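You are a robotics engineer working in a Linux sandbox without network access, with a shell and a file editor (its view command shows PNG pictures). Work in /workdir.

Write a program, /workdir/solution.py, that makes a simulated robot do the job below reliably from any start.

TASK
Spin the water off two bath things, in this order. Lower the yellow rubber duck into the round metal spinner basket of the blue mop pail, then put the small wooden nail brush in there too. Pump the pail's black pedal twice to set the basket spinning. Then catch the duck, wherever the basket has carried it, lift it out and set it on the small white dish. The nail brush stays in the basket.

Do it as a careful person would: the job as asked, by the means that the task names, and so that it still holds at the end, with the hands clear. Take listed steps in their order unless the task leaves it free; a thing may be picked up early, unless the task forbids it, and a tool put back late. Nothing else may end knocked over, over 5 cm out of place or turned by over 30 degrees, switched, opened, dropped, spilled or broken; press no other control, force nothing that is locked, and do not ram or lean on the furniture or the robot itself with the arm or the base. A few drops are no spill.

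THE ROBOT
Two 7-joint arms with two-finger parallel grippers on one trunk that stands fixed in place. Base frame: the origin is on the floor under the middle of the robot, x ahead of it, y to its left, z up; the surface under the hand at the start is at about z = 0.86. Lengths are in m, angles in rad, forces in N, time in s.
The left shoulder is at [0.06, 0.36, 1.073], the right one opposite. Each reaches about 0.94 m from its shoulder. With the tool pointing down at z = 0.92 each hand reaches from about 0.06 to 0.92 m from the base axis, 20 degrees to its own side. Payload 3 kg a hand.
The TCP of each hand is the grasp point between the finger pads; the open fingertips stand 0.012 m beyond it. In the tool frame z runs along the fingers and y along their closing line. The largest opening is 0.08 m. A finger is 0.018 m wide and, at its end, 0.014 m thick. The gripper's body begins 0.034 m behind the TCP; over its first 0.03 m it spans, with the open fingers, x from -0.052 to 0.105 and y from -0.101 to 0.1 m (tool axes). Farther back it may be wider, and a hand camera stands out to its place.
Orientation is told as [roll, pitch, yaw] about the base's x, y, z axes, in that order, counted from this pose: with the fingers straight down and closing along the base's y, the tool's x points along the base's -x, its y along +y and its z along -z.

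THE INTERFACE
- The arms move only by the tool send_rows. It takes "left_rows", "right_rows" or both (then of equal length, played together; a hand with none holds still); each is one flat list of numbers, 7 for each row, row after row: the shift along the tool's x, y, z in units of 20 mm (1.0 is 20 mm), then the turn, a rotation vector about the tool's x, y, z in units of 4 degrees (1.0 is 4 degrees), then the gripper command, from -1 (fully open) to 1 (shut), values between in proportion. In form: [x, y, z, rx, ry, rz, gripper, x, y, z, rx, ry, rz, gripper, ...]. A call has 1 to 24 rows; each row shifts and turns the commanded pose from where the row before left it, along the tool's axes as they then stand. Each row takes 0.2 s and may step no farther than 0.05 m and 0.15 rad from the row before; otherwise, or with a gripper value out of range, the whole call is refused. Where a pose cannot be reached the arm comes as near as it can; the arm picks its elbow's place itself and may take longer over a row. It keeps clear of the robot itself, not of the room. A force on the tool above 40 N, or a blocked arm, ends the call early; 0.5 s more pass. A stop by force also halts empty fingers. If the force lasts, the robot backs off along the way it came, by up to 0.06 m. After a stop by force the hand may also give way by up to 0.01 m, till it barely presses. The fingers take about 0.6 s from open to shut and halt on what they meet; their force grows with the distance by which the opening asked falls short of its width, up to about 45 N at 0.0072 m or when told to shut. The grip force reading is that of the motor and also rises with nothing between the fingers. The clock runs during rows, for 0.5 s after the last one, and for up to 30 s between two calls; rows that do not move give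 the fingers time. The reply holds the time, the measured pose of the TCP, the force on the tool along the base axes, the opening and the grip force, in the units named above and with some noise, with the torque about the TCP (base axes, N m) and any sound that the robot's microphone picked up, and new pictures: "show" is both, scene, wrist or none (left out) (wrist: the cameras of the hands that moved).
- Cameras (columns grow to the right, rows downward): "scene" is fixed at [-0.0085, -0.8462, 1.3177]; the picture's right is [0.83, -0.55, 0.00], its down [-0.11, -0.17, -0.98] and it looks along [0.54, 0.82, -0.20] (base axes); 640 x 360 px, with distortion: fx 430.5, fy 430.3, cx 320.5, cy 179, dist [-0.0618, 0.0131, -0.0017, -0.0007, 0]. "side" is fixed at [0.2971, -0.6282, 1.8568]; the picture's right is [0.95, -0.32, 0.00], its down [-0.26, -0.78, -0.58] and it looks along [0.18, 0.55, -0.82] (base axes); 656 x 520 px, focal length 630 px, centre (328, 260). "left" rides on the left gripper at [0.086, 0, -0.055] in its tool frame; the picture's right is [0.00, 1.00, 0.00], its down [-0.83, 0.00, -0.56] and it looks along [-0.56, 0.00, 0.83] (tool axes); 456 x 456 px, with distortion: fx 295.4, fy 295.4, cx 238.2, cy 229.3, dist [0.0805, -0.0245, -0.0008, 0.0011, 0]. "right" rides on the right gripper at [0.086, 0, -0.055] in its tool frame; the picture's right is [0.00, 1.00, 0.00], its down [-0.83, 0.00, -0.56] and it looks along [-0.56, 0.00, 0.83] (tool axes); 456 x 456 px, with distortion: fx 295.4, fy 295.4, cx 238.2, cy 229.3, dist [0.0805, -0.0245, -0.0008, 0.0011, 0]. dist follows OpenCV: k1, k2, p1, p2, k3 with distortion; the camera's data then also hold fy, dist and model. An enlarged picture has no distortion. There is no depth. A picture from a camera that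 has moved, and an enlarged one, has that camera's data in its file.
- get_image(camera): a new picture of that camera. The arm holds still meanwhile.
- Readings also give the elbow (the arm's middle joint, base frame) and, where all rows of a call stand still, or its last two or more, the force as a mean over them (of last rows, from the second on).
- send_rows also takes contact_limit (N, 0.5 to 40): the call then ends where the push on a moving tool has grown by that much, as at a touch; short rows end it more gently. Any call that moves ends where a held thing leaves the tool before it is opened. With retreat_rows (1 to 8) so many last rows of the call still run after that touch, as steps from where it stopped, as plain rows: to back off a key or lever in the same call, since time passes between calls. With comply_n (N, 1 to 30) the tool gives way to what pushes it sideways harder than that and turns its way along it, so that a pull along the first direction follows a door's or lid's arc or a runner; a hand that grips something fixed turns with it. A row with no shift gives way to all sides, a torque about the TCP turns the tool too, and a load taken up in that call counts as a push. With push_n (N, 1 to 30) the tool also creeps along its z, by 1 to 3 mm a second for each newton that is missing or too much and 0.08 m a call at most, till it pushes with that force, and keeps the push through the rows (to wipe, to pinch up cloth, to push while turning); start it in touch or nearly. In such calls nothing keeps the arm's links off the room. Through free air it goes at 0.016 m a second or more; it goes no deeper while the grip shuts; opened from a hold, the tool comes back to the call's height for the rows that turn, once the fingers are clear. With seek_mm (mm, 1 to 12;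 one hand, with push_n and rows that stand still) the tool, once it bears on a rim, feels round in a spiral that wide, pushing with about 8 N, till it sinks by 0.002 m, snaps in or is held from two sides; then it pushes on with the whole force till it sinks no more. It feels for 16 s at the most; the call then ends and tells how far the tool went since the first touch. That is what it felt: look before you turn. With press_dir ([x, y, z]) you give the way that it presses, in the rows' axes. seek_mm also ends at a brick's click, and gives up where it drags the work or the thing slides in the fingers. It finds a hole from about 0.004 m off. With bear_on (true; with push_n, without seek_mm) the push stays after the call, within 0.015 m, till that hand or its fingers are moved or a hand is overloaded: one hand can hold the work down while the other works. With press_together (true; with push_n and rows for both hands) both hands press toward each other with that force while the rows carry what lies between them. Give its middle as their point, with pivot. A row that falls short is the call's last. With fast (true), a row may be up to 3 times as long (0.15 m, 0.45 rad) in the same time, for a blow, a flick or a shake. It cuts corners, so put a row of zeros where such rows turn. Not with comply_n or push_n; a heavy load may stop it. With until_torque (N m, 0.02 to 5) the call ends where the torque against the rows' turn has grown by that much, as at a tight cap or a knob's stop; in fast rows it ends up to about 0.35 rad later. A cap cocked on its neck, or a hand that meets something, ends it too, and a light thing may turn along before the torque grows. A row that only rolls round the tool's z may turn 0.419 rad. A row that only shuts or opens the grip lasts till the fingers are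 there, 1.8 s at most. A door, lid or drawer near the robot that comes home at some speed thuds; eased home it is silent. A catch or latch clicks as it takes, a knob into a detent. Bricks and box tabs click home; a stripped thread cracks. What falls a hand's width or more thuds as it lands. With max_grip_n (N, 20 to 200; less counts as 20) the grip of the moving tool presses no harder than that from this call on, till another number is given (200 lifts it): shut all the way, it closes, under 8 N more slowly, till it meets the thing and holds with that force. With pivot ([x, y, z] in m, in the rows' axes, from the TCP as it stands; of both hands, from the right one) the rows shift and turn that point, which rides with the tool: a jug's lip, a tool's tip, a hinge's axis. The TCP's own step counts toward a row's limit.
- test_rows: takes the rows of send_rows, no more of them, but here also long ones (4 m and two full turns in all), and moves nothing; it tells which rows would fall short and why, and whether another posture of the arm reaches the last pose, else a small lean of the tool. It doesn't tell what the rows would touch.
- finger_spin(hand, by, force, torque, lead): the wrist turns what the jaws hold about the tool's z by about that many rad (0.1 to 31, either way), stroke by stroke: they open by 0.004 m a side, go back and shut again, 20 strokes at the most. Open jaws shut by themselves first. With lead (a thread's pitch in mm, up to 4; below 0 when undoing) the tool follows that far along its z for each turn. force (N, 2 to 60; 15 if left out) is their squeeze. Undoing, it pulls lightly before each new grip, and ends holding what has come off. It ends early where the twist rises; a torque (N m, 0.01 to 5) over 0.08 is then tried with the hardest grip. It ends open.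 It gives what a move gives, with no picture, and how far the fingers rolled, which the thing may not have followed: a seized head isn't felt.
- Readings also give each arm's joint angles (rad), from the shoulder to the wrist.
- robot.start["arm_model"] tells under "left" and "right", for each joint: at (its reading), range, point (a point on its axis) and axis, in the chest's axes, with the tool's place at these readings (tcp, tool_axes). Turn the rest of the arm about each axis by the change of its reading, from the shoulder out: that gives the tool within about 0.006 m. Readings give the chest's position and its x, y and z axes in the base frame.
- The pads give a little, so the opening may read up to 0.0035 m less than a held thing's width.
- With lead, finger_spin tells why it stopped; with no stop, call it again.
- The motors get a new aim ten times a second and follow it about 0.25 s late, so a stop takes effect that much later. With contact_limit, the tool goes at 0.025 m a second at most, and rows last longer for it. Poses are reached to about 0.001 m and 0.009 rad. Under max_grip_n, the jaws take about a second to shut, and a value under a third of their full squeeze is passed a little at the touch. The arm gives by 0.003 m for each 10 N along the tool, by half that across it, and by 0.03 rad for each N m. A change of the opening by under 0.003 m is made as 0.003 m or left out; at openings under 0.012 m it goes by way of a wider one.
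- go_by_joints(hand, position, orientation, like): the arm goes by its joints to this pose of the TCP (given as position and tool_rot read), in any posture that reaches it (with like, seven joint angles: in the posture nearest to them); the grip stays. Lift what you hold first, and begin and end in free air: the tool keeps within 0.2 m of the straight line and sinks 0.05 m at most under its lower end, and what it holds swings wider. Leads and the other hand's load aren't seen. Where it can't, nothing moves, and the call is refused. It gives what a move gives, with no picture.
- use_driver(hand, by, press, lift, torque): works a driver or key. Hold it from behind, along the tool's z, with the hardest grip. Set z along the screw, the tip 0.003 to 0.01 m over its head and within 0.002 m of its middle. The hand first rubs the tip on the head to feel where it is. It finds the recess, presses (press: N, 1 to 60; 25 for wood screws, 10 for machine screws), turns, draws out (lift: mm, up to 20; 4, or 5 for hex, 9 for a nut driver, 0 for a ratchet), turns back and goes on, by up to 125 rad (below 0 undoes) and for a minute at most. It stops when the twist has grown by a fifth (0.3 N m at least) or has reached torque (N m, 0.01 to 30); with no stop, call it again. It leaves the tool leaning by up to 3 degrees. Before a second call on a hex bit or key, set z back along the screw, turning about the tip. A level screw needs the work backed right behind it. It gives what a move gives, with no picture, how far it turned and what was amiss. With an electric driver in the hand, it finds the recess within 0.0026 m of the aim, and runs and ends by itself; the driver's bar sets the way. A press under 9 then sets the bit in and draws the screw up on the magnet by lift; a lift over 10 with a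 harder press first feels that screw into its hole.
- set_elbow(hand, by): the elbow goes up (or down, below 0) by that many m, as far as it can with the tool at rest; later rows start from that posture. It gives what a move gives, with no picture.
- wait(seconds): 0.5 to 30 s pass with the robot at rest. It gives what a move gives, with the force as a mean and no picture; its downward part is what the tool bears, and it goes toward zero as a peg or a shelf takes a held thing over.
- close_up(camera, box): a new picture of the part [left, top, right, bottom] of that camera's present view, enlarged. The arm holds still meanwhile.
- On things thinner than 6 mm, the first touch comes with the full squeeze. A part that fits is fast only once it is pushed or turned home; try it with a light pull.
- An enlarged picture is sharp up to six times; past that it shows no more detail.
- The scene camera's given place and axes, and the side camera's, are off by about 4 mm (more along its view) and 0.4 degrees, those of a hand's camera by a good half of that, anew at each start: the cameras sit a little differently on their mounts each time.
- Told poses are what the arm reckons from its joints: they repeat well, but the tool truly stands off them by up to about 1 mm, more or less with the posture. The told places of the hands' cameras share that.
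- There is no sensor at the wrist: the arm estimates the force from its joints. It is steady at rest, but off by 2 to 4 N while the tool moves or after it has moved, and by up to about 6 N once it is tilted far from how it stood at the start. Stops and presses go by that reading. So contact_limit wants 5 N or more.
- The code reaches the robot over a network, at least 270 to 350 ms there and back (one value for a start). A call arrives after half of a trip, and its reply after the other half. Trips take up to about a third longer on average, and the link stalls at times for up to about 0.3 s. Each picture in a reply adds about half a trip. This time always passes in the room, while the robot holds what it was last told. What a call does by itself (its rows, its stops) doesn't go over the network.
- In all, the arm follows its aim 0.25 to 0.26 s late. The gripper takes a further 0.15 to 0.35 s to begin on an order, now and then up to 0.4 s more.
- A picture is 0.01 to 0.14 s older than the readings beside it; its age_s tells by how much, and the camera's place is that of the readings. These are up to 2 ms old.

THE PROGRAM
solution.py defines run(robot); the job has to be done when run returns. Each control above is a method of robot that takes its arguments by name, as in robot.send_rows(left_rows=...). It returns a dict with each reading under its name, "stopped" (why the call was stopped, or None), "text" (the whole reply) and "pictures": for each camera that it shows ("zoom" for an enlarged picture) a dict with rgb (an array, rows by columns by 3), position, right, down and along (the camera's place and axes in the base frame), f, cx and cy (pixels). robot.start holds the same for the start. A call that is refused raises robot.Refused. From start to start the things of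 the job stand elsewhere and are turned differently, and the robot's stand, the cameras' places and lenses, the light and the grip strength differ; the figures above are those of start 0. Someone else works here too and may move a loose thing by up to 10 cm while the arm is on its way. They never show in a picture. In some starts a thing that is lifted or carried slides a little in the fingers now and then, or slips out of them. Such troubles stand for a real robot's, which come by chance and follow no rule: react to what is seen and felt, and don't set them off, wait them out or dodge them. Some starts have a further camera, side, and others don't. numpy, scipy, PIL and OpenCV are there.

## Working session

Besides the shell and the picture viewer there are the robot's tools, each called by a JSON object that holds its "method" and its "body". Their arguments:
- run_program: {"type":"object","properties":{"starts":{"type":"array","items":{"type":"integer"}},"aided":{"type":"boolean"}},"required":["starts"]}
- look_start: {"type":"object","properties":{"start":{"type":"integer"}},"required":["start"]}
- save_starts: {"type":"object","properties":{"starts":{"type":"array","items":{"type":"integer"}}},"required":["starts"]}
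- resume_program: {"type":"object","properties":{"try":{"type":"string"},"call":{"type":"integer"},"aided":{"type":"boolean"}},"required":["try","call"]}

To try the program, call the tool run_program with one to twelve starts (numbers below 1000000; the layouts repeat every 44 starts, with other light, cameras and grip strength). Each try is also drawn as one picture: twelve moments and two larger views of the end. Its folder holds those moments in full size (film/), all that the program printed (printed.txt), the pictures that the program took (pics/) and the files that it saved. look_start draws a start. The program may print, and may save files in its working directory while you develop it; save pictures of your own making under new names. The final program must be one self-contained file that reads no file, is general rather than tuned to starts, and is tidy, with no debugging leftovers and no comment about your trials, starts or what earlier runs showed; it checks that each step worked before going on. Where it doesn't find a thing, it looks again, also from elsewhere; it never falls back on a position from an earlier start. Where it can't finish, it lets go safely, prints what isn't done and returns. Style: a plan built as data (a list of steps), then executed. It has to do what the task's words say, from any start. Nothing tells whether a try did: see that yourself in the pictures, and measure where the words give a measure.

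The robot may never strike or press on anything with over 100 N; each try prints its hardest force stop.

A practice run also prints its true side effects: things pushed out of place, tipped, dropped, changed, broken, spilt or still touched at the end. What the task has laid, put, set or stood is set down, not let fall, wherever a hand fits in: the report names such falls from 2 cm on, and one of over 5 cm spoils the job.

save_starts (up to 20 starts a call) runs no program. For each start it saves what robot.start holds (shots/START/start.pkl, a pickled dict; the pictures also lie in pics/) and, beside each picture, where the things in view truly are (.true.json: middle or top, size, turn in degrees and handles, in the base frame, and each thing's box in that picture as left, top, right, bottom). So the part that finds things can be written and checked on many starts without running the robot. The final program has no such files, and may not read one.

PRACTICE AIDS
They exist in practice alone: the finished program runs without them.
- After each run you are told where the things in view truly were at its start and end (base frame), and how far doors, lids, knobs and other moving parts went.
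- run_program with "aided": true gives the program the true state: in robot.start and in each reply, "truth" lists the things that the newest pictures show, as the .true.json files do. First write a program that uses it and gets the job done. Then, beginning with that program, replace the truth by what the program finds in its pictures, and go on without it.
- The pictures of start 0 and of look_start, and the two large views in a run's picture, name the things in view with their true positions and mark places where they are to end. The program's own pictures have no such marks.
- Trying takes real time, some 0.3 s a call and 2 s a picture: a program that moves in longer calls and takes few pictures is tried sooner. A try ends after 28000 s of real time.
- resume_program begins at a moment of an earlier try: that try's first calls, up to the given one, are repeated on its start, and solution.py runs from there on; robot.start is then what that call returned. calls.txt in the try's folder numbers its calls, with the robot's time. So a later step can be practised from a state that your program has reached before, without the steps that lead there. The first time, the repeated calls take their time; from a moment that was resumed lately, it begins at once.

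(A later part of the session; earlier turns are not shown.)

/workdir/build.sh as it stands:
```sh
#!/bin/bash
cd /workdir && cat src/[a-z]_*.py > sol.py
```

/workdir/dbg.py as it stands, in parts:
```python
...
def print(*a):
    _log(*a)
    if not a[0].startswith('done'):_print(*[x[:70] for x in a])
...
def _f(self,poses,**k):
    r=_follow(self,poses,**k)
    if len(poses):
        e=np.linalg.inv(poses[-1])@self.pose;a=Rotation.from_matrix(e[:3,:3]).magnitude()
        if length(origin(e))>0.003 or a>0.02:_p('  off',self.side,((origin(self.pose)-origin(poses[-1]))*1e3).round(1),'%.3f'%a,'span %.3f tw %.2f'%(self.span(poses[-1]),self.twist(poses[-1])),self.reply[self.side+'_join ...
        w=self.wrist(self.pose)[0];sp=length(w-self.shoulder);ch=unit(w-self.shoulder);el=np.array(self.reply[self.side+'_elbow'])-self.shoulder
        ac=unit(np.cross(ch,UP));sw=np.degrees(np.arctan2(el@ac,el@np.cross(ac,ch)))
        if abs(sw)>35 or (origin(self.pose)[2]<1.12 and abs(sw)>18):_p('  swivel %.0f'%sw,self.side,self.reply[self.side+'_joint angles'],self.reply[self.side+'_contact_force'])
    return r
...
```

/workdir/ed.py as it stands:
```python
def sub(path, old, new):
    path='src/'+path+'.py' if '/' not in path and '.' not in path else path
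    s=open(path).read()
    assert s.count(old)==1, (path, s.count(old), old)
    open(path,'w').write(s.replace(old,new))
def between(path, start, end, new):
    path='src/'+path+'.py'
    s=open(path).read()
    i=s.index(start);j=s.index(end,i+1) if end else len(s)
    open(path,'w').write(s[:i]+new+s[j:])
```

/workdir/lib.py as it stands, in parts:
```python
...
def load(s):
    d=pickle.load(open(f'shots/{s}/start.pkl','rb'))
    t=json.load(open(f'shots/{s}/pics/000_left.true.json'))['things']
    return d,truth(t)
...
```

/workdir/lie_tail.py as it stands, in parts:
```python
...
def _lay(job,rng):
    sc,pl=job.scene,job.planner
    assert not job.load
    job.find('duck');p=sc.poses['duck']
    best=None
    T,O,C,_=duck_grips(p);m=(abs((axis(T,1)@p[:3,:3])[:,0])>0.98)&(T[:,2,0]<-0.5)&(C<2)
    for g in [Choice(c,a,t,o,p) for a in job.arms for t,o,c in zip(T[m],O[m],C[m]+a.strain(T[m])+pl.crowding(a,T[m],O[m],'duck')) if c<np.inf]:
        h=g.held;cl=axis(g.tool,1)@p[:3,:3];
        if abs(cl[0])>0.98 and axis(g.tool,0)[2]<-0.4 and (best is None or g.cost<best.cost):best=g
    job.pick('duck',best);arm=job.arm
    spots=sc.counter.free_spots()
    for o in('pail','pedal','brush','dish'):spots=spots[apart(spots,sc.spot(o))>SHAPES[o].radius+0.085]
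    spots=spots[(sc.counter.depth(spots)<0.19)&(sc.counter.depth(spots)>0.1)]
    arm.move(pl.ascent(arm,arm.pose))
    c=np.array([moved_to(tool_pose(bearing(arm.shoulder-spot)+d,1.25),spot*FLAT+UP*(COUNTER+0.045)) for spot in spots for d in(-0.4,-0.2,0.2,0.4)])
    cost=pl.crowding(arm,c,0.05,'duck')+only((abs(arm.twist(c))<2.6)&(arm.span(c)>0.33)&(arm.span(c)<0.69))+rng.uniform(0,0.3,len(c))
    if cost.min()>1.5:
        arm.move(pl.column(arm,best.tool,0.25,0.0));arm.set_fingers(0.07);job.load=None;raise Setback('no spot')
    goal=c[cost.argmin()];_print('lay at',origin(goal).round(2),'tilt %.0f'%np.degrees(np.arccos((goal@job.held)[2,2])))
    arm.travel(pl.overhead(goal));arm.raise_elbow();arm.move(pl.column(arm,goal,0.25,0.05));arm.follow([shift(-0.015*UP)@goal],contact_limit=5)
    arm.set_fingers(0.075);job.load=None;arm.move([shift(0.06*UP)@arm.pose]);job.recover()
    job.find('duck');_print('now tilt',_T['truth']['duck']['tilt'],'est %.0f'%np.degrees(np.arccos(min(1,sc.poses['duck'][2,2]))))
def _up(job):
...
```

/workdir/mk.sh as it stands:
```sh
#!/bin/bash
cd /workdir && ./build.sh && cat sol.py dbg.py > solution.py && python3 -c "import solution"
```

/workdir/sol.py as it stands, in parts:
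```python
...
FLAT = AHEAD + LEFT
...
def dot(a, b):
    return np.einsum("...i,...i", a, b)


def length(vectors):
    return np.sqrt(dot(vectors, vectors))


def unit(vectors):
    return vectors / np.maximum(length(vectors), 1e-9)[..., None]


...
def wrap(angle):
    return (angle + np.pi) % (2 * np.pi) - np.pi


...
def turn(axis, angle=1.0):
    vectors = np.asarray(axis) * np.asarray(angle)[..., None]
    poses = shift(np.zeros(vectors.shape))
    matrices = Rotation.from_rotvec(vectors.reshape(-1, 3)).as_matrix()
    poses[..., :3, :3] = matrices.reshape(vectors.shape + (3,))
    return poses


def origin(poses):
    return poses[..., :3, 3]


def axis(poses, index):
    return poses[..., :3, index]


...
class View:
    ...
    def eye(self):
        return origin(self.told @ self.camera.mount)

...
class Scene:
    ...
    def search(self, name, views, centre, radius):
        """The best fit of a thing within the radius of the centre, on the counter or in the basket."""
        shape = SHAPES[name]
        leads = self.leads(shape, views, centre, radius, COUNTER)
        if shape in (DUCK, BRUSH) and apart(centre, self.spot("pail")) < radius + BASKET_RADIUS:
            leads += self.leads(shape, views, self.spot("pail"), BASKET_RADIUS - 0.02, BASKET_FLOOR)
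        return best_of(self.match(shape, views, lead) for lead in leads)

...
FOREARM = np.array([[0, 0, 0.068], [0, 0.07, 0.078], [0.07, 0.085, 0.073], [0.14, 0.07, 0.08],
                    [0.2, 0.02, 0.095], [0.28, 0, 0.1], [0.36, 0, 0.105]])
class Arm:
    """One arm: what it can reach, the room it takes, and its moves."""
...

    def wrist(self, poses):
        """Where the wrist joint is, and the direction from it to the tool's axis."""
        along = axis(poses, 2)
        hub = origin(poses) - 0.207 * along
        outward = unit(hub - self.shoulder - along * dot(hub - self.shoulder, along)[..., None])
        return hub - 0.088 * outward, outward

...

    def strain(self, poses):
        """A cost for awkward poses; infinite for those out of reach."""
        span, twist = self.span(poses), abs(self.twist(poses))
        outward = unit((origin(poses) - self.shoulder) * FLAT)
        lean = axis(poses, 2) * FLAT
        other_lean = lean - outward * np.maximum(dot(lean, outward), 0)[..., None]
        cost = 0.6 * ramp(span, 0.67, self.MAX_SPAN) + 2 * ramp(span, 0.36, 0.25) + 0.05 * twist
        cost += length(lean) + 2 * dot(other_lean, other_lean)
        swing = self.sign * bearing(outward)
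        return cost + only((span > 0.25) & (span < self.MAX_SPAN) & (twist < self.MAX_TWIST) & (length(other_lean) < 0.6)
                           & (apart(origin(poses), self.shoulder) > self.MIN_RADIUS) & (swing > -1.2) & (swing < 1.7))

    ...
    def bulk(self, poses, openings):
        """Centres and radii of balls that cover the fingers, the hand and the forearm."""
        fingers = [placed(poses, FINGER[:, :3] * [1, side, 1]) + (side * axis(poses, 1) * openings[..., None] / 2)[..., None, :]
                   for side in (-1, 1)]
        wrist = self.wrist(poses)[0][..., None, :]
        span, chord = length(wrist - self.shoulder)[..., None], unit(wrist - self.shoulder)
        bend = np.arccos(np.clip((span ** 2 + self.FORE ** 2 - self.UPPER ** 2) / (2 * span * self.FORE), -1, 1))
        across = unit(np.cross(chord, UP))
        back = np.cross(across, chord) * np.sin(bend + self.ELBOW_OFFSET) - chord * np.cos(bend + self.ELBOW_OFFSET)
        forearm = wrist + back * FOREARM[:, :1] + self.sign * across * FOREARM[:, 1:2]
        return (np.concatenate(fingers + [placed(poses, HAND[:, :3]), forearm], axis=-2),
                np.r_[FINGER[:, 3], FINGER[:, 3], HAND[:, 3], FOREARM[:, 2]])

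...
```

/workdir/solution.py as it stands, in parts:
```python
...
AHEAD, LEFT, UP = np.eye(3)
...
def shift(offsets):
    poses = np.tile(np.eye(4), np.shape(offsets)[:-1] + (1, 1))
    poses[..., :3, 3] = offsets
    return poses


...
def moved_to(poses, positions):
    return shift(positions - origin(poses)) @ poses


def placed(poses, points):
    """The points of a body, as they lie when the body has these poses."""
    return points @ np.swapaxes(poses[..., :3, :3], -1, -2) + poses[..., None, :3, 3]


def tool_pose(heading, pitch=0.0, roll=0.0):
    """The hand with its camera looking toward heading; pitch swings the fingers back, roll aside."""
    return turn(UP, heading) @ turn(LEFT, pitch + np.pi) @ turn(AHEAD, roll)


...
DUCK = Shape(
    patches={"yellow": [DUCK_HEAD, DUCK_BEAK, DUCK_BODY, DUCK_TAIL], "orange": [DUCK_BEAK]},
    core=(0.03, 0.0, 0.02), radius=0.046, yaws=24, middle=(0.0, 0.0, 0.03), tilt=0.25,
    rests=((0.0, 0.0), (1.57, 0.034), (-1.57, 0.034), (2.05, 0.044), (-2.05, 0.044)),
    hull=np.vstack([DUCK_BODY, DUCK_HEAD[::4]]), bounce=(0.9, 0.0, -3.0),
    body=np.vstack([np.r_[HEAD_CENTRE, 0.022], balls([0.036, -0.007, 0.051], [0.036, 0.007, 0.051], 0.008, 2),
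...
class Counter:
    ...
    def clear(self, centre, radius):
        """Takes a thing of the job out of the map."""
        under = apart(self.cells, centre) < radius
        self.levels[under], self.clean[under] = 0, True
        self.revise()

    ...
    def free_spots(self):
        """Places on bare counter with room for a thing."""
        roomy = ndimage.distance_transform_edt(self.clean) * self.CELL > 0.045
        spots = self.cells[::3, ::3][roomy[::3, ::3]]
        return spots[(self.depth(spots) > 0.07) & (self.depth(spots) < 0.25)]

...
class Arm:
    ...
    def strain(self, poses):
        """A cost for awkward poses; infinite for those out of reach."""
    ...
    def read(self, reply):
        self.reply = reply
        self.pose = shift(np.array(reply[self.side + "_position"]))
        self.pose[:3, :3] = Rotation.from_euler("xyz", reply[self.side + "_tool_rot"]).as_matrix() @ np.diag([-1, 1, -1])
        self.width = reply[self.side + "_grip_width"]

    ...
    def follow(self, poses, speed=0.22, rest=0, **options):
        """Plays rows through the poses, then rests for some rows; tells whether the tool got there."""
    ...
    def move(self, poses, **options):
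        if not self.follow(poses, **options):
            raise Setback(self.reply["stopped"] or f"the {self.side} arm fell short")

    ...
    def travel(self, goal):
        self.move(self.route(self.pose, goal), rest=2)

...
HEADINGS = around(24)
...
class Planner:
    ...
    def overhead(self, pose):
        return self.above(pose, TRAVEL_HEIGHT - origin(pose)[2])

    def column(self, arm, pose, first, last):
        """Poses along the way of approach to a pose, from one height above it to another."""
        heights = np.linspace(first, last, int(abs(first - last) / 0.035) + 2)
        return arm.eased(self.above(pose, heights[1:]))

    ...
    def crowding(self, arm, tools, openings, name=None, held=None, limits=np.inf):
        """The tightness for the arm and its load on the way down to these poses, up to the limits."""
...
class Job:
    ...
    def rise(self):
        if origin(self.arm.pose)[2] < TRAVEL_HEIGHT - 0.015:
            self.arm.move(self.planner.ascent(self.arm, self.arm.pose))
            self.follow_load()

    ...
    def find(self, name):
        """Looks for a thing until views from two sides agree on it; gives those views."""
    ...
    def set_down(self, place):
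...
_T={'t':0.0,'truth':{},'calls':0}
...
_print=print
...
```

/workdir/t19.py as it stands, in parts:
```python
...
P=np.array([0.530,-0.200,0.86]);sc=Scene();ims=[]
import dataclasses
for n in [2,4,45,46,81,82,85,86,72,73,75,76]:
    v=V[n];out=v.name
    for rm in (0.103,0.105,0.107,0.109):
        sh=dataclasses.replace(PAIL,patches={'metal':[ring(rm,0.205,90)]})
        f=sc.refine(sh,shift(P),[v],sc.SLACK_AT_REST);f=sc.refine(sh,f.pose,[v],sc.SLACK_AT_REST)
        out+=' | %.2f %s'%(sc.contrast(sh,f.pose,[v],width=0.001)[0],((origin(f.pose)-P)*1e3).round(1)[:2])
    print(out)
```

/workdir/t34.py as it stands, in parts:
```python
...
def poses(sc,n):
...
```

```bash
cd /workdir && python3 - <<'E'
s=open('lie_tail.py').read()
i=s.index("    spots=sc.counter.free_spots()");j=s.index("    job.find('duck');_print('now")
s=s[:i]+'''    import dataclasses
    H=hanging;fake=dataclasses.replace(DUCK,rests=DUCK.rests[1:3],tilt=0.3)
    globals()['hanging']=lambda sh,h,f:H(fake,h,f)
    try:job.onward=arm;job.set_down('pail')
    finally:globals()['hanging']=H
    pl.relays.clear()
    job.find('duck')
    if _T['truth']['duck']['tilt']>80 and rng.random()<0.8:
        p=sc.poses['duck'];h=placed(p,np.array([[0.012,0,0.062]]))[0]
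        T=moved_to(tool_pose(HEADINGS),h+0.02*UP);c=job.arm.strain(T)+pl.crowding(job.arm,T,0.0,'duck');t=T[c.argmin()]
        job.arm.opening=0.0;job.arm.travel(pl.overhead(t));job.arm.move(pl.column(job.arm,t,0.25,0.03));job.arm.follow([t],contact_limit=6);job.arm.follow([shift(-0.008*UP)@t],contact_limit=6);job.rise();job.fresh=[]
'''+s[j:]
open('lie_tail.py','w').write(s)
E
./mk.sh && cat lie_tail.py >> solution.py
```

```text
(no output)
```

{"method": "run_program", "body": {"starts": [1,16], "aided": true}}

```text
start 1: the program ran to its end; ended at 541 s after 126 calls; force stops 0; side effects: accu tipped; accu was pushed out of place; picture: runs/037_start1/film.png
truly, at the start (base frame, m): rubber duck middle [0.441, 0.127, 0.898], turned 32.0 degrees; mop spinner basket top [0.53, -0.2, 0.978], turned 1.0 degrees; nail brush middle [0.568, 0.301, 0.877], turned 14.0 degrees; mop pail pedal middle [0.53, -0.417, 0.956], turned to -0.0 degrees (shut 0.0, open 42.0); tablet dish middle [0.604, 0.419, 0.867], turned -178.0 degrees; mop spinner basket middle [0.53, -0.2, 1.001], turned to 1.3 degrees (shut 0.0, open 360.0); spin mop pail middle [0.53, -0.21, 0.98], turned 0.0 degrees; toothbrush button middle [0.708, 0.17, 0.945], slid to -0.0 (shut 0.0, open 0.004); toothbrush button middle [0.708, 0.1, 0.945], slid to -0.0 (shut 0.0, open 0.004)
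truly, at the end (base frame, m): rubber duck middle [0.691, -0.03, 0.898], turned 154.0 degrees; mop spinner basket top [0.541, -0.209, 0.978], turned 3.0 degrees; nail brush middle [0.568, 0.301, 0.877], turned 14.0 degrees; mop pail pedal middle [0.536, -0.425, 0.956], turned to -0.0 degrees (shut 0.0, open 42.0); tablet dish middle [0.604, 0.419, 0.867], turned -178.0 degrees; cleaning tablet middle [0.48, 0.6, 0.863], turned -90.0 degrees; cleaning tablet middle [0.48, 0.54, 0.863], turned -90.0 degrees; water jug middle [0.555, 0.77, 0.93], turned 180.0 degrees
truly, parts that move: mop pail pedal turns from 0 (shut) to 42 (open) degrees: -0 at the start, -0 to -0 on the way, -0 at the end; mop spinner basket turns from 0 (shut) to 360 (open) degrees: 1.3 at the start, 1.3 to 1.3 on the way, 1.3 at the end; toothbrush button slides from 0 (shut) to 4 (open) mm: -0 at the start, -0 to -0 on the way, -0 at the end; brush washer switch slides from 0 (shut) to 14 (open) mm: 0 at the start, 0 to 0 on the way, 0 at the end; steriliser start button slides from 0 (shut) to 4 (open) mm: -0 at the start, -0 to -0 on the way, -0 at the end; nail polish drawer slides from 0 (shut) to 370 (open) mm: 0 at the start, 0 to 0 on the way, 0 at the end; charger contact bridge turns from 0 (shut) to 115 (open) degrees: 115 at the start, 115 to 115 on the way, 115 at the end; mop spinner basket turns from 0 (shut) to 360 (open) degrees: 1.8 at the start, 1.8 to 1.8 on the way, 1.8 at the end
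now tilt 117 est 117
 tilt 117 est 117
 tilt 0 est 0
now tilt 117 est 117
 tilt 117 est 117
right: the duck is no longer where it was; trying again
 tilt 119 est 117
right: the duck is no longer where it was; trying again
 tilt 113 est 117
right: the duck is no longer where it was; trying again
 tilt 119 est 117
right: the hand met something on its way down; trying again
 tilt 0 est 0
X AttributeError("'NoneType' object has no attribute 'arm'")
X AttributeError("'NoneType' object has no attribute 'arm'")

start 16: the program crashed; ended at 352 s after 96 calls; force stops 3, the hardest at 40 N; side effects: rubber duck is still touched; picture: runs/037_start16/film.png
truly, at the start (base frame, m): rubber duck middle [0.459, 0.214, 0.898], turned 120.0 degrees; mop spinner basket top [0.43, -0.1, 0.978], turned 1.0 degrees; nail brush middle [0.403, 0.104, 0.877], turned 148.0 degrees; mop pail pedal middle [0.43, -0.317, 0.956], turned to -0.0 degrees (shut 0.0, open 42.0); tablet dish middle [0.477, 0.434, 0.867], turned 74.0 degrees; mop spinner basket middle [0.43, -0.1, 1.001], turned to 1.3 degrees (shut 0.0, open 360.0); toothbrush button middle [0.608, 0.2, 0.945], slid to -0.0 (shut 0.0, open 0.004); toothbrush button middle [0.608, 0.27, 0.945], slid to -0.0 (shut 0.0, open 0.004); spin mop pail middle [0.43, -0.11, 0.98], turned 0.0 degrees; electric toothbrush middle [0.625, 0.2, 0.966], turned -90.0 degrees; electric toothbrush middle [0.625, 0.27, 0.966], turned -90.0 degrees; eye drops bottle middle [0.966, 0.271, 1.312], turned -64.0 degrees
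truly, at the end (base frame, m): rubber duck middle [0.479, 0.373, 1.17], turned 128.0 degrees; mop spinner basket top [0.428, -0.096, 0.978], turned 1.0 degrees; nail brush middle [0.403, 0.104, 0.877], turned 148.0 degrees; mop pail pedal middle [0.404, -0.311, 0.956], turned to -0.0 degrees (shut 0.0, open 42.0); tablet dish middle [0.477, 0.434, 0.867], turned 74.0 degrees; toothbrush button middle [0.608, 0.27, 0.945], slid to -0.0 (shut 0.0, open 0.004); electric toothbrush middle [0.625, 0.27, 0.966], turned -90.0 degrees; toothbrush button middle [0.608, 0.2, 0.945], slid to -0.0 (shut 0.0, open 0.004); retainer cup middle [0.62, 0.38, 0.888], turned -90.0 degrees; electric toothbrush middle [0.625, 0.2, 0.966], turned -90.0 degrees; steriliser start button middle [0.716, 0.375, 0.923], slid to -0.0 (shut 0.0, open 0.004); teething ring middle [0.61, 0.5, 0.868], turned -90.0 degrees; cleaning tablet middle [0.38, 0.64, 0.863], turned -90.0 degrees; cleaning tablet middle [0.38, 0.7, 0.863], turned -90.0 degrees; dental retainer middle [0.621, 0.6, 0.866], turned -90.0 degrees; steriliser lid middle [0.791, 0.47, 0.926], turned to -0.0 degrees (shut 0.0, open 100.0)
truly, parts that move: mop pail pedal turns from 0 (shut) to 42 (open) degrees: -0 at the start, -0 to -0 on the way, -0 at the end; mop spinner basket turns from 0 (shut) to 360 (open) degrees: 1.3 at the start, 1.3 to 1.3 on the way, 1.3 at the end; toothbrush button slides from 0 (shut) to 4 (open) mm: -0 at the start, -0 to -0 on the way, -0 at the end; brush washer switch slides from 0 (shut) to 14 (open) mm: 0 at the start, 0 to 0 on the way, 0 at the end; monday lid turns from 0 (shut) to 110 (open) degrees: -0 at the start, -0 to -0 on the way, -0 at the end; tuesday lid turns from 0 (shut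) to 110 (open) degrees: -0 at the start, -0 to -0 on the way, -0 at the end; steriliser start button slides from 0 (shut) to 4 (open) mm: -0 at the start, -0 to -0 on the way, -0 at the end; steriliser lid turns from 0 (shut) to 100 (open) degrees: -0 at the start, -0 to -0 on the way, -0 at the end
now tilt 119 est 117
 tilt 119 est 117
 tilt 90 est 90
right: stopped in row 9 (right hand): the arm was blocked; the command
right: stopped in row 8 (right hand): the arm was blocked (forearm on 
right: stopped in row 8 (right hand): the force on the tool passed its
right: stopped in row 8 (right hand): the arm was blocked (forearm on 
right: stopped in row 8 (right hand): the arm was blocked (forearm on 
right: stopped in row 8 (right hand): the arm was blocked (forearm on 
right: stopped in row 8 (right hand): the force on the tool passed its
right: stopped in row 17 (right hand): the arm was blocked; the comman
right: stopped in row 8 (right hand): the force on the tool passed its
right: stopped in row 16 (right hand): the arm was blocked; the comman
right: stopped in row 7 (right hand): the arm was blocked (forearm on 
X Failure('too many attempts went wrong')
Traceback (most recent call last):
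  File "solution.py", line 1788, in run
    _lay(job,rng)
    ~~~~^^^^^^^^^
  File "solution.py", line 1760, in _lay
    assert not job.load
           ^^^^^^^^^^^^
AssertionError
```

```bash
cd /workdir && cut -c1-200 runs/037_start16/log.txt | grep -v "mount\|TEXT.*out of reach\| look \|transfer\|search" | awk '$1+0>125 || /^right/' | head -64
```

```text
 142.1 #35 NOTE duck (0.463 0.235 0.894) yaw -77 up 0.00 ERR -0.3 -0.6 0.0 yaw -0 tilt 90 score 0.71 edge 0 0.151
 154.9 #39   STOP stopped in row 1 (right hand): the force on the tool changed by as much as was asked; the commanded pose now l
 154.9 #39   off right [0.4 0.3 8.1] 0.003 span 0.579 tw 0.02 [0.73, 0.557, 0.337, 1.733, -0.227, 0.89, -0.674] [1.2, 0.1, 1.0]
 164.4 #42 NOTE duck (0.450 0.243 0.904) yaw -72 up -0.46 ERR -0.3 -1.2 0.7 yaw 1 tilt 119 score 0.57 edge 0 0.151
 164.4 #42 NOTE duck (0.450 0.243 0.904) yaw -72 up -0.46 ERR -0.3 -1.2 0.7 yaw 1 tilt 119 score 0.57 edge 0 0.151
 164.4 #42 MOVE ('duck', 'dish') right c1.8 (0.410 0.209 0.883) head -147 lean 0.60 span 0.49 tw 1.7 op 0.077 aside left held [ 0.055 -0.006  0.012] 2.3s
 186.2 #45  lower to 0.070 left -0.0004
 186.2 #45  track 0.48 duck (0.448 0.243 0.904) yaw -70 up -0.46 ERR -2.0 -2.3 0.7 yaw 3 tilt 119
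 190.3 #46   TEXT the right forearm leant on something, up to 18 N
 190.3 #46  lower to 0.000 left -0.0006
 190.3 #46  track 0.42 duck (0.449 0.241 0.904) yaw -71 up -0.46 ERR -1.7 -3.7 0.7 yaw 2 tilt 119
 193.9 #47   TEXT the right forearm leant on something, up to 7 N
 193.9 #47  fingers (0.0,) 0.0475 18.3
 196.0 #48   TEXT the right forearm leant on something, up to 7 N
 196.0 #48  in hand 0.31 duck (0.449 0.245 0.928) yaw -71 up -0.47 ERR -1.9 -2.1 -0.1 yaw 3 tilt 119 held [ 0.0543 -0.008   0.012 ]
 196.0 #48  setting right c20.8 (0.419 0.239 0.898) head -165 lean 0.21 span 0.57 tw 1.6 op 0.064 aside left thing [-0.007 -0.171  0.035]
 196.0 #48  haul 6:d0.14,r0.34,z0.94 0.0s
 198.8 #49   swivel 23 right [0.457, 0.611, 0.656, 1.749, -0.522, 0.73, -2.075] [2.3, -0.5, -0.5]
 198.8 #49  in hand 0.30 duck (0.469 0.265 0.940) yaw -86 up -0.01 ERR -1.6 -1.9 0.7 yaw -3 tilt 93 held [ 0.0536 -0.007   0.0121]
 198.8 #49  setting right c20.8 (0.419 0.270 0.898) head -165 lean 0.21 span 0.60 tw 1.6 op 0.064 aside left thing [-0.007 -0.142  0.035]
 198.8 #49  haul 2:d0.14,r0.37,z0.94 0.0s
 200.8 #50   swivel 25 right [0.531, 0.682, 0.63, 1.623, -0.543, 0.791, -2.042] [2.1, -1.3, -0.3]
 204.9 #52  lower to 0.020 left -0.0005
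 207.0 #53  lower to -0.001 left 0.0010
 209.3 #54  fingers (0.0635,) 0.0636 0.1
 226.7 #59 NOTE duck (0.474 0.289 0.894) yaw -85 up 0.00 ERR -0.4 -0.5 0.0 yaw 0 tilt 90 score 0.68 edge 0 0.151
 226.7 #59 MOVE ('duck', 'dish') right c1.4 (0.421 0.264 0.897) head 20 lean 0.60 span 0.56 tw -1.7 op 0.077 aside None held [-0.046  0.005  0.036] 0.4s
 243.2 #62  lower to 0.070 left 0.0001
 243.2 #62  track 0.64 duck (0.473 0.288 0.894) yaw -86 up 0.00 ERR -1.6 -0.6 0.0 yaw -1 tilt 90
 247.3 #63  lower to 0.000 left 0.0004
 247.3 #63  track 0.30 duck (0.471 0.289 0.894) yaw -85 up 0.00 ERR -3.5 -0.4 0.0 yaw -0 tilt 90
 250.9 #64  fingers (0.0,) 0.0462 18.0
 253.0 #65  in hand 0.19 duck (0.473 0.291 0.918) yaw -83 up 0.00 ERR -1.5 -0.4 0.3 yaw 1 tilt 90 held [-0.0455  0.0067  0.0356]
 253.0 #65  setting right c2.8 (0.462 0.445 0.921) head -120 lean 0.93 span 0.69 tw 1.8 op 0.062 aside None thing [-0.002  0.     0.005]
 253.0 #65  haul 32:d0.18,r0.55,z0.97 0.0s
 261.9 #67   STOP stopped in row 9 (right hand): the arm was blocked; the commanded pose is now the measured one
 261.9 #67   TEXT the right forearm leant on something, up to 142 N
 261.9 #67   off right [ 0.1 -1.   0.1] 0.023 span 0.691 tw 1.82 [1.056, 1.059, 0.108, 0.953, -1.117, 0.464, -2.086] [3.3, -1.4, -0.6]
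right: stopped in row 9 (right hand): the arm was blocked; the commanded pose is now the measured one; trying again
 264.4 #68  setting right c2.5 (0.462 0.445 0.921) head -120 lean 0.93 span 0.69 tw 1.8 op 0.062 aside None thing [-0.002  0.     0.005]
 264.4 #68  haul 18:d0.17,r0.27,z0.97 7:d0.18,r0.55,z0.97 0.0s
 271.5 #70   STOP stopped in row 8 (right hand): the arm was blocked (forearm on something outside); the commanded pose is now t
 271.5 #70   TEXT the right forearm leant on something, up to 106 N
 271.5 #70   off right [  3.9 -12.3   6.5] 0.035 span 0.691 tw 1.82 [0.96, 1.026, 0.276, 1.009, -1.295, 0.541, -2.049] [3.9, -1.2, 1.9]
 271.5 #70   swivel 19 right [0.96, 1.026, 0.276, 1.009, -1.295, 0.541, -2.049] [3.9, -1.2, 1.9]
right: stopped in row 8 (right hand): the arm was blocked (forearm on something outside); the commanded pose is now the measured one; trying again
 273.9 #71   TEXT the right forearm leant on something, up to 11 N
 273.9 #71  setting right c2.5 (0.462 0.445 0.921) head -120 lean 0.93 span 0.69 tw 1.8 op 0.062 aside None thing [-0.002  0.     0.005]
 273.9 #71  haul 17:d0.17,r0.27,z0.97 7:d0.18,r0.55,z0.97 0.0s
 280.8 #73   STOP stopped in row 8 (right hand): the force on the tool passed its limit at 40 N (the readings are from after the
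 280.8 #73   TEXT the right forearm leant on something, up to 32 N
 280.8 #73   off right [ -0.8 -19.8   1.7] 0.043 span 0.691 tw 1.82 [0.89, 1.009, 0.389, 1.068, -1.412, 0.581, -1.99] [3.4, -0.4, -1.3]
 280.8 #73   swivel 23 right [0.89, 1.009, 0.389, 1.068, -1.412, 0.581, -1.99] [3.4, -0.4, -1.3]
right: stopped in row 8 (right hand): the force on the tool passed its limit at 40 N (the readings are from after the stop); the commanded pose is now the measured one; trying again
 283.2 #74  setting right c2.5 (0.462 0.445 0.921) head -120 lean 0.93 span 0.69 tw 1.8 op 0.062 aside None thing [-0.002  0.     0.005]
 283.2 #74  haul 17:d0.17,r0.27,z0.97 7:d0.18,r0.55,z0.97 0.0s
 291.0 #76   STOP stopped in row 8 (right hand): the arm was blocked (forearm on something outside); the commanded pose is now t
 291.0 #76   TEXT the right forearm leant on something, up to 210 N
 291.0 #76   TEXT hardest press of base, trunk or arm so far: 177 N
 291.0 #76   off right [  5.1 -18.3  41.3] 0.055 span 0.691 tw 1.82 [0.833, 0.99, 0.499, 1.061, -1.496, 0.634, -1.986] [2.9, -1.4, -2.2]
 291.0 #76   swivel 27 right [0.833, 0.99, 0.499, 1.061, -1.496, 0.634, -1.986] [2.9, -1.4, -2.2]
right: stopped in row 8 (right hand): the arm was blocked (forearm on something outside); the commanded pose is now the measured one; trying again
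 293.4 #77   TEXT hardest press of base, trunk or arm so far: 177 N
 293.4 #77  setting right c2.5 (0.462 0.445 0.921) head -120 lean 0.93 span 0.69 tw 1.8 op 0.062 aside None thing [-0.002  0.     0.005]
```

```bash
cd /workdir && cut -c1-180 runs/037_start1/log.txt | grep -v "mount\|TEXT.*out of reach\| look \|transfer\|search\|lower to\|NOTE pail\|haul" | awk '$1+0>135 || /^right/' | head -60
```

```text
 143.5 #34 NOTE duck (0.577 0.108 0.894) yaw -90 up 0.00 ERR -2.1 0.2 0.0 yaw 2 tilt 90 score 0.58 edge 0 0.138
 153.6 #36   swivel -27 left [-0.782, 0.45, 1.33, 2.257, -0.593, 0.866, -0.375] [-0.4, 0.3, -0.8]
 155.6 #37   swivel -29 left [-0.682, 0.49, 1.218, 2.262, -0.658, 0.813, -0.33] [-0.4, 0.4, 2.2]
 156.8 #38   STOP stopped in row 1 (left hand): the force on the tool changed by as much as was asked; the commanded pose now li
 156.8 #38   off left [0.2 0.4 8.9] 0.004 span 0.440 tw 0.00 [-0.681, 0.489, 1.216, 2.262, -0.654, 0.813, -0.333] [0.1, 0.6, -0.1]
 156.8 #38   swivel -28 left [-0.681, 0.489, 1.216, 2.262, -0.654, 0.813, -0.333] [0.1, 0.6, -0.1]
 166.9 #41 NOTE duck (0.567 0.118 0.904) yaw -85 up -0.46 ERR -2.2 -0.0 0.7 yaw 3 tilt 117 score 0.57 edge 0 0.138
 166.9 #41 NOTE duck (0.567 0.118 0.904) yaw -85 up -0.46 ERR -2.2 0.0 0.7 yaw 3 tilt 117 score 0.57 edge 0 0.138
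 166.9 #41 MOVE ('duck', 'dish') right c2.0 (0.519 0.094 0.882) head -160 lean 0.90 span 0.45 tw 1.5 op 0.077 aside left held [ 0.05  -0.006  0.028] 1.5s
 180.6 #43   swivel -69 left [-2.519, 1.103, 2.409, 2.122, -0.677, 1.906, 0.763] [-0.6, -0.4, -0.9]
 204.5 #48   TEXT the right forearm leant on something, up to 15 N
 204.5 #48  track 0.54 duck (0.565 0.117 0.904) yaw -83 up -0.46 ERR -3.6 -2.0 0.7 yaw 5 tilt 117
 208.6 #49   TEXT the right forearm leant on something, up to 18 N
 208.6 #49  track 0.46 duck (0.566 0.115 0.904) yaw -85 up -0.46 ERR -2.9 -2.7 0.7 yaw 3 tilt 117
 211.6 #50   TEXT the right forearm leant on something, up to 5 N
 211.6 #50  fingers (0.0,) 0.0469 21.6
 213.8 #51  in hand 0.38 duck (0.568 0.120 0.928) yaw -85 up -0.46 ERR -1.6 -1.1 -0.5 yaw 3 tilt 117 held [ 0.0496 -0.0061  0.0282]
 213.8 #51  setting right c6.1 (0.548 0.154 0.921) head 75 lean 0.62 span 0.52 tw -0.2 op 0.063 aside left thing [-0.053 -0.292  0.01 ]
 219.4 #52   TEXT the right forearm leant on something, up to 5 N
 219.4 #52   swivel 22 right [0.15, 0.555, 0.649, 1.963, -0.539, 0.157, -0.124] [-0.7, -0.3, 2.2]
 219.4 #52  in hand 0.30 duck (0.552 0.129 0.916) yaw 161 up 0.85 ERR -0.6 -0.2 2.0 yaw -8 tilt 31 held [ 0.0496 -0.0077  0.028 ]
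 219.4 #52  setting right c5.9 (0.547 0.154 0.920) head 75 lean 0.62 span 0.52 tw -0.2 op 0.063 aside left thing [-0.052 -0.292  0.01 ]
 221.3 #53   swivel 21 right [0.161, 0.55, 0.637, 1.967, -0.548, 0.155, -0.117] [-0.2, 0.7, 1.9]
 229.3 #57  fingers (0.0629,) 0.0631 0.2
 242.5 #61 NOTE duck (0.544 0.121 0.860) yaw 154 up 1.00 ERR 0.3 0.5 -0.5 yaw 1 tilt 0 score 0.60 edge 0 0.138
 242.5 #61 NOTE duck (0.544 0.121 0.860) yaw 154 up 1.00 ERR 0.4 0.6 -0.5 yaw 1 tilt 0 score 0.60 edge 0 0.138
 260.5 #64  track 0.60 duck (0.545 0.120 0.860) yaw 152 up 1.00 ERR 0.6 0.0 -0.5 yaw -1 tilt 0
 264.6 #65  track 0.32 duck (0.543 0.120 0.860) yaw 156 up 1.00 ERR -0.6 -0.1 -0.5 yaw 3 tilt 0
 267.4 #66  fingers (0.0,) 0.0471 21.9
 269.4 #67  in hand 0.40 duck (0.544 0.123 0.884) yaw 154 up 1.00 ERR 0.2 0.3 0.2 yaw 1 tilt 0 held [ 0.0305 -0.0123  0.05  ]
 269.4 #67  setting right c1.7 (0.538 0.087 0.906) head -165 lean 0.75 span 0.47 tw 1.6 op 0.063 aside right thing [0.061 0.313 0.031]
 275.2 #68  in hand 0.57 duck (0.589 0.118 0.936) yaw -81 up 0.21 ERR -0.5 -1.0 -1.1 yaw 0 tilt 78 held [ 0.0297 -0.0125  0.0501]
 275.2 #68  setting right c1.6 (0.538 0.088 0.907) head -165 lean 0.75 span 0.47 tw 1.6 op 0.063 aside right thing [0.061 0.313 0.031]
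 284.2 #73  fingers (0.0631,) 0.0633 0.3
 307.8 #79 NOTE duck (0.578 0.084 0.904) yaw -103 up -0.46 ERR 0.1 -1.0 -5.3 yaw -9 tilt 93 score 0.52 edge 0 0.138
 319.8 #82   STOP stopped in row 1 (right hand): the force on the tool changed by as much as was asked; the commanded pose now l
 319.8 #82   off right [-0.2  2.3 20.3] 0.004 span 0.554 tw 0.02 [0.923, 0.468, -0.166, 1.843, 0.096, 0.84, -0.86] [0.3, -0.6, -0.6]
 321.2 #83   STOP stopped in row 1 (right hand): the force on the tool changed by as much as was asked; the commanded pose now l
 321.2 #83   off right [-0.8  1.8 24.3] 0.006 span 0.554 tw 0.02 [0.915, 0.471, -0.159, 1.848, 0.105, 0.831, -0.867] [0.9, -0.2, -0.1]
 331.2 #86 NOTE duck (0.583 0.094 0.904) yaw -76 up -0.46 ERR -1.7 -0.2 0.7 yaw 4 tilt 117 score 0.66 edge 0 0.138
 331.2 #86 NOTE duck (0.583 0.094 0.904) yaw -76 up -0.46 ERR -1.7 -0.2 0.7 yaw 4 tilt 117 score 0.66 edge 0 0.138
 331.2 #86 MOVE ('duck', 'dish') left c2.1 (0.537 0.064 0.882) head 179 lean 0.90 span 0.37 tw -1.3 op 0.077 aside left held [ 0.045 -0.031  0.021] 1.6s
 343.1 #87   swivel 41 right [0.182, -0.826, -0.609, 2.171, -0.433, 1.686, 0.473] [-1.4, 0.4, -0.6]
 355.5 #90   swivel -50 left [-1.199, 0.916, 2.122, 2.339, -1.648, 1.244, -1.674] [-2.4, -0.1, -0.6]
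 368.3 #92  track 0.49 duck (0.582 0.094 0.904) yaw -75 up -0.46 ERR -1.9 -0.6 0.7 yaw 5 tilt 117
 372.3 #93  track 0.58 duck (0.595 0.080 0.904) yaw -76 up -0.46 ERR -2.8 -0.2 0.7 yaw 6 tilt 117
right: the duck is no longer where it was; trying again
 386.0 #96 NOTE duck (0.595 0.080 0.904) yaw -78 up -0.46 ERR -2.1 0.4 0.7 yaw 4 tilt 119 score 0.57 edge 0 0.138
 386.0 #96 MOVE ('duck', 'dish') left c2.1 (0.549 0.052 0.882) head 177 lean 0.90 span 0.39 tw -1.3 op 0.077 aside left held [ 0.045 -0.031  0.021] 1.8s
 405.4 #99  track 0.50 duck (0.594 0.081 0.904) yaw -76 up -0.46 ERR -2.7 0.0 0.7 yaw 6 tilt 119
 409.4 #100  track 0.58 duck (0.607 0.070 0.904) yaw -79 up -0.46 ERR -1.9 -0.3 0.7 yaw 6 tilt 117
right: the duck is no longer where it was; trying again
 426.1 #104   swivel 67 left [-1.52, -0.923, 1.361, 1.513, 1.007, 1.864, 0.775] [-0.9, -0.2, -0.1]
 426.1 #104 NOTE duck (0.610 0.062 0.904) yaw -88 up -0.46 ERR -1.9 -0.3 -0.3 yaw -2 tilt 113 score 0.61 edge 0 0.138
 426.1 #104 MOVE ('duck', 'dish') left c1.9 (0.560 0.042 0.882) head 167 lean 0.90 span 0.40 tw -1.6 op 0.077 aside left held [ 0.045 -0.031  0.021] 2.3s
 453.0 #108   swivel 34 left [-1.381, -0.679, 1.887, 2.491, -0.353, -0.447, -2.108] [-2.0, -1.3, 0.3]
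 453.0 #108  track 0.48 duck (0.611 0.063 0.904) yaw -87 up -0.46 ERR -1.6 -0.3 -0.3 yaw -1 tilt 113
 457.0 #109   swivel 43 left [-1.494, -0.89, 2.058, 2.44, -0.223, -0.572, -2.054] [-2.0, -0.6, -0.1]
 457.0 #109  track 0.48 duck (0.626 0.044 0.904) yaw -86 up -0.46 ERR -0.3 -1.8 0.7 yaw 1 tilt 117
right: the duck is no longer where it was; trying again
```

```bash
cd /workdir && grep -c "leant" runs/*/log.txt | grep -v ":0"; grep -h "leant" runs/0[12]*/log.txt runs/03[0-3]*/log.txt | cut -c1-100 | head -20; python3 - <<'E'
import lib,json
d,t=lib.load(16);print(json.dumps(d['arm_model']['right'],default=lambda x:x.tolist())[:1500])
E
grep -ln "arm_model" t*.py
```

```text
runs/026_start29/log.txt:3
runs/028_start35/log.txt:1
runs/035_start1/log.txt:1
runs/037_start1/log.txt:4
runs/037_start16/log.txt:19
 149.6 #34   TEXT the left forearm leant on something, up to 9 N
 153.4 #35   TEXT the left forearm leant on something, up to 19 N
 155.5 #36   TEXT the left forearm leant on something, up to 14 N
 108.4 #22   TEXT the left forearm leant on something, up to 27 N
{"at": [0.32323, -0.26477, 0.14399, 1.7394, 0.03787, 1.66417, 0.46565], "range": [[-2.86234, 2.86234], [-1.72788, 1.72788], [-2.86234, 2.86234], [0.10472, 3.03687], [-2.86234, 2.86234], [-0.57596, 3.12414], [-3.64774, 2.07694]], "point": [[0.06, -0.36, 0.0], [0.06, -0.36, 0.0], [-0.0184, -0.3863, 0.305], [0.0526, -0.35, 0.3264], [0.3859, -0.179, 0.4443], [0.3859, -0.179, 0.4443], [0.4645, -0.1394, 0.3373]], "axis": [[0.0, 0.0, 1.0], [-0.3176, 0.9482, 0.0], [-0.2481, -0.0831, 0.9652], [-0.4457, 0.8944, -0.0375], [0.8896, 0.4472, 0.0933], [-0.4491, 0.8935, 0.0001], [0.0001, 0.0002, -1.0]], "slides": [false, false, false, false, false, false, false], "tcp": [0.4645, -0.1394, 0.2373], "tool_axes": [[-1.0, -0.0001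, -0.0001], [-0.0001, 1.0, 0.0002], [0.0001, 0.0002, -1.0]]}
t9.py
```

```bash
cd /workdir && cp sol.py sol_old.py && python3 - <<'E'
from ed import *
between('e_arm','    def wrist(self, poses):','    def strain(self, poses):','''    def forearm(self, poses):
        """With the elbow up: where the wrist is, the direction back along the forearm, and the wrist's hinge."""
        along = axis(poses, 2)
        hub = origin(poses) - 0.207 * along
        wrist = hub - 0.088 * unit((hub - self.shoulder) * FLAT)
        for _ in range(2):
            span, chord = length(wrist - self.shoulder)[..., None], unit(wrist - self.shoulder)
            slope = np.arccos(np.clip((span ** 2 + self.FORE ** 2 - self.UPPER ** 2) / (2 * span * self.FORE), -1, 1))
            across = unit(np.cross(chord, UP))
            back = np.cross(across, chord) * np.sin(slope + self.ELBOW_OFFSET) - chord * np.cos(slope + self.ELBOW_OFFSET)
            hinge = unit(np.cross(back, along))
            hinge *= np.where(dot(hinge, across) < 0, -1, 1)[..., None]
            wrist = hub - 0.088 * np.cross(hinge, along)
        return wrist, back, hinge

    def span(self, poses):
        return length(self.forearm(poses)[0] - self.shoulder)

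    def twist(self, poses):
        """How far the last joint stands from the middle of its range."""
        hinge = self.forearm(poses)[2]
        return wrap(np.arctan2(dot(hinge, axis(poses, 0)), -dot(hinge, axis(poses, 1))) + self.sign * np.pi / 4)

''')
between('e_arm','        wrist = self.wrist(poses)[0][..., None, :]','        return (np.concatenate(fingers','''        wrist, back, hinge = (vector[..., None, :] for vector in self.forearm(poses))
        forearm = wrist + back * FOREARM[:, :1] + self.sign * hinge * FOREARM[:, 1:2]
''')
E
./build.sh; cat > t52.py <<'E'
import glob,re,lib,sol_old as old
from sol import *
class R:pass
def fk(m,q):
    T=np.eye(4);pts=[];axs=[]
    for p,a,q0,qi in zip(m['point'],m['axis'],m['at'],q):
        p=np.array(p)+UP*1.073;pts.append(placed(T,p[None])[0]);axs.append(T[:3,:3]@a)
        T=T@shift(p)@turn(unit(np.array(a,float)),qi-q0)@shift(-p)
    tool=shift(np.array(m['tcp'])+UP*1.073);tool[:3,:3]=np.array(m['tool_axes']).T
    return T@tool,np.array(pts),np.array(axs)
d,t=lib.load(16);r=R();r.start=d
A={s:(Arm(r,s),old.Arm(r,s)) for s in('left','right')}
if __name__=='__main__':
  rows=[]
  for f in sorted(glob.glob('runs/0[23]*/log.txt')):
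    for l in open(f):
        m=re.search(r'(off|swivel \S+) (left|right).*\[((?:[-\d.]+, ){6}[-\d.]+)\]',l)
        if not m:continue
        q=np.array(eval(m[3]));tool,p,ax=fk(d['arm_model'][m[2]],q);a,o=A[m[2]]
        ch=unit(p[4]-p[1]);ac=unit(np.cross(ch,UP));el=p[3]-p[1];sw=np.arctan2(el@ac,el@np.cross(ac,ch))
        w,b,h=a.forearm(tool);mid=np.mean(d['arm_model'][m[2]]['range'][6])
        rows.append([abs(sw),np.arccos(min(1,-tool[2,2])),q[5],length(w-p[4]),length(o.wrist(tool)[0]-p[4]),np.arccos(min(1,abs(h@ax[5]))),np.arccos(min(1,abs(ac@ax[5]))),abs(wrap(a.twist(tool)+(q[6]-mid))),abs(wrap(o.twist(tool)+(q[6]-mid))),abs(wrap(a.twist(tool)-(q[6]-mid))),abs(wrap(o.twist(tool)-(q[6]-mid)))])
  rows=np.array(rows);np.set_printoptions(precision=3,suppress=True,linewidth=150)
  print('sw lean q6 | wrist new old | hinge new old | twist new old (+) (-)')
  for s0,s1 in((0,.15),(.15,.5),(.5,3)):
    for l0,l1 in((0,.2),(.2,.5),(.5,2)):
        m=(rows[:,0]>=s0)&(rows[:,0]<s1)&(rows[:,1]>=l0)&(rows[:,1]<l1)
        if m.sum():print('%3d'%m.sum(),rows[m].mean(0))
E
python3 t52.py
```

```text
sw lean q6 | wrist new old | hinge new old | twist new old (+) (-)
 28 [0.047 0.103 1.254 0.003 0.005 0.032 0.091 0.889 0.911 0.558 0.575]
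151 [0.044 0.311 0.946 0.003 0.02  0.034 0.351 0.145 0.332 2.107 1.919]
  8 [0.098 0.735 0.658 0.01  0.037 0.111 0.736 0.849 1.042 1.213 1.245]
 76 [0.341 0.068 1.288 0.016 0.017 0.185 0.227 1.56  1.556 0.459 0.458]
 90 [0.295 0.334 0.981 0.018 0.023 0.202 0.379 0.54  0.623 1.216 1.136]
 24 [0.332 0.889 0.489 0.036 0.058 0.421 1.086 0.619 0.994 1.554 1.922]
113 [0.911 0.061 1.652 0.042 0.043 0.482 0.61  1.322 1.336 1.1   1.112]
 37 [0.769 0.322 1.348 0.028 0.025 0.317 0.383 1.487 1.448 0.542 0.542]
 26 [0.663 0.922 0.346 0.061 0.04  0.632 0.957 1.21  1.614 1.892 1.499]
```

```bash
cd /workdir && cat > t53.py <<'E'
from t52 import *
np.set_printoptions(precision=3,suppress=True,linewidth=150)
for side in('left','right'):
  M=d['arm_model'][side];print(side,M['range'][6],M['range'][4],M['range'][5]);rows=[]
  for f in sorted(glob.glob('runs/0[23]*/log.txt')):
    for l in open(f):
        m=re.search(r'(off|swivel \S+) (left|right).*\[((?:[-\d.]+, ){6}[-\d.]+)\]',l)
        if not m or m[2]!=side:continue
        q=np.array(eval(m[3]));tool,p,ax=fk(M,q);a,o=A[side]
        ch=unit(p[4]-p[1]);ac=unit(np.cross(ch,UP));el=p[3]-p[1];sw=np.arctan2(el@ac,el@np.cross(ac,ch))
        if abs(sw)<0.15:rows.append([np.arccos(min(1,-tool[2,2])),q[6]-np.mean(M['range'][6]),a.twist(tool),o.twist(tool)])
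  rows=np.array(rows);s=np.sign(rows[:,1]@rows[:,2])
  for l0,l1 in((0,.2),(.2,.5),(.5,2)):
    m=(rows[:,0]>=l0)&(rows[:,0]<l1)
    if m.sum():print(m.sum(),s,abs(s*rows[m,1]-rows[m,2]).mean().round(3),abs(s*rows[m,1]-rows[m,3]).mean().round(3),abs(s*rows[m,1]-rows[m,3]).max().round(3))
E
python3 t53.py; sed -i 's/w=self.wrist(self.pose)\[0\]/w=self.forearm(self.pose)[0]/' dbg.py; grep -n "\.wrist(" src/*.py dbg.py
```

```text
left [-3.64774, 2.07694] [-2.86234, 2.86234] [-0.57596, 3.12414]
16 1.0 0.022 0.04 0.114
14 1.0 0.04 0.138 0.393
3 1.0 0.074 0.393 0.843
right [-3.64774, 2.07694] [-2.86234, 2.86234] [-0.57596, 3.12414]
12 -1.0 0.042 0.08 0.189
137 -1.0 0.034 0.243 0.445
5 -1.0 0.133 0.452 0.623
```

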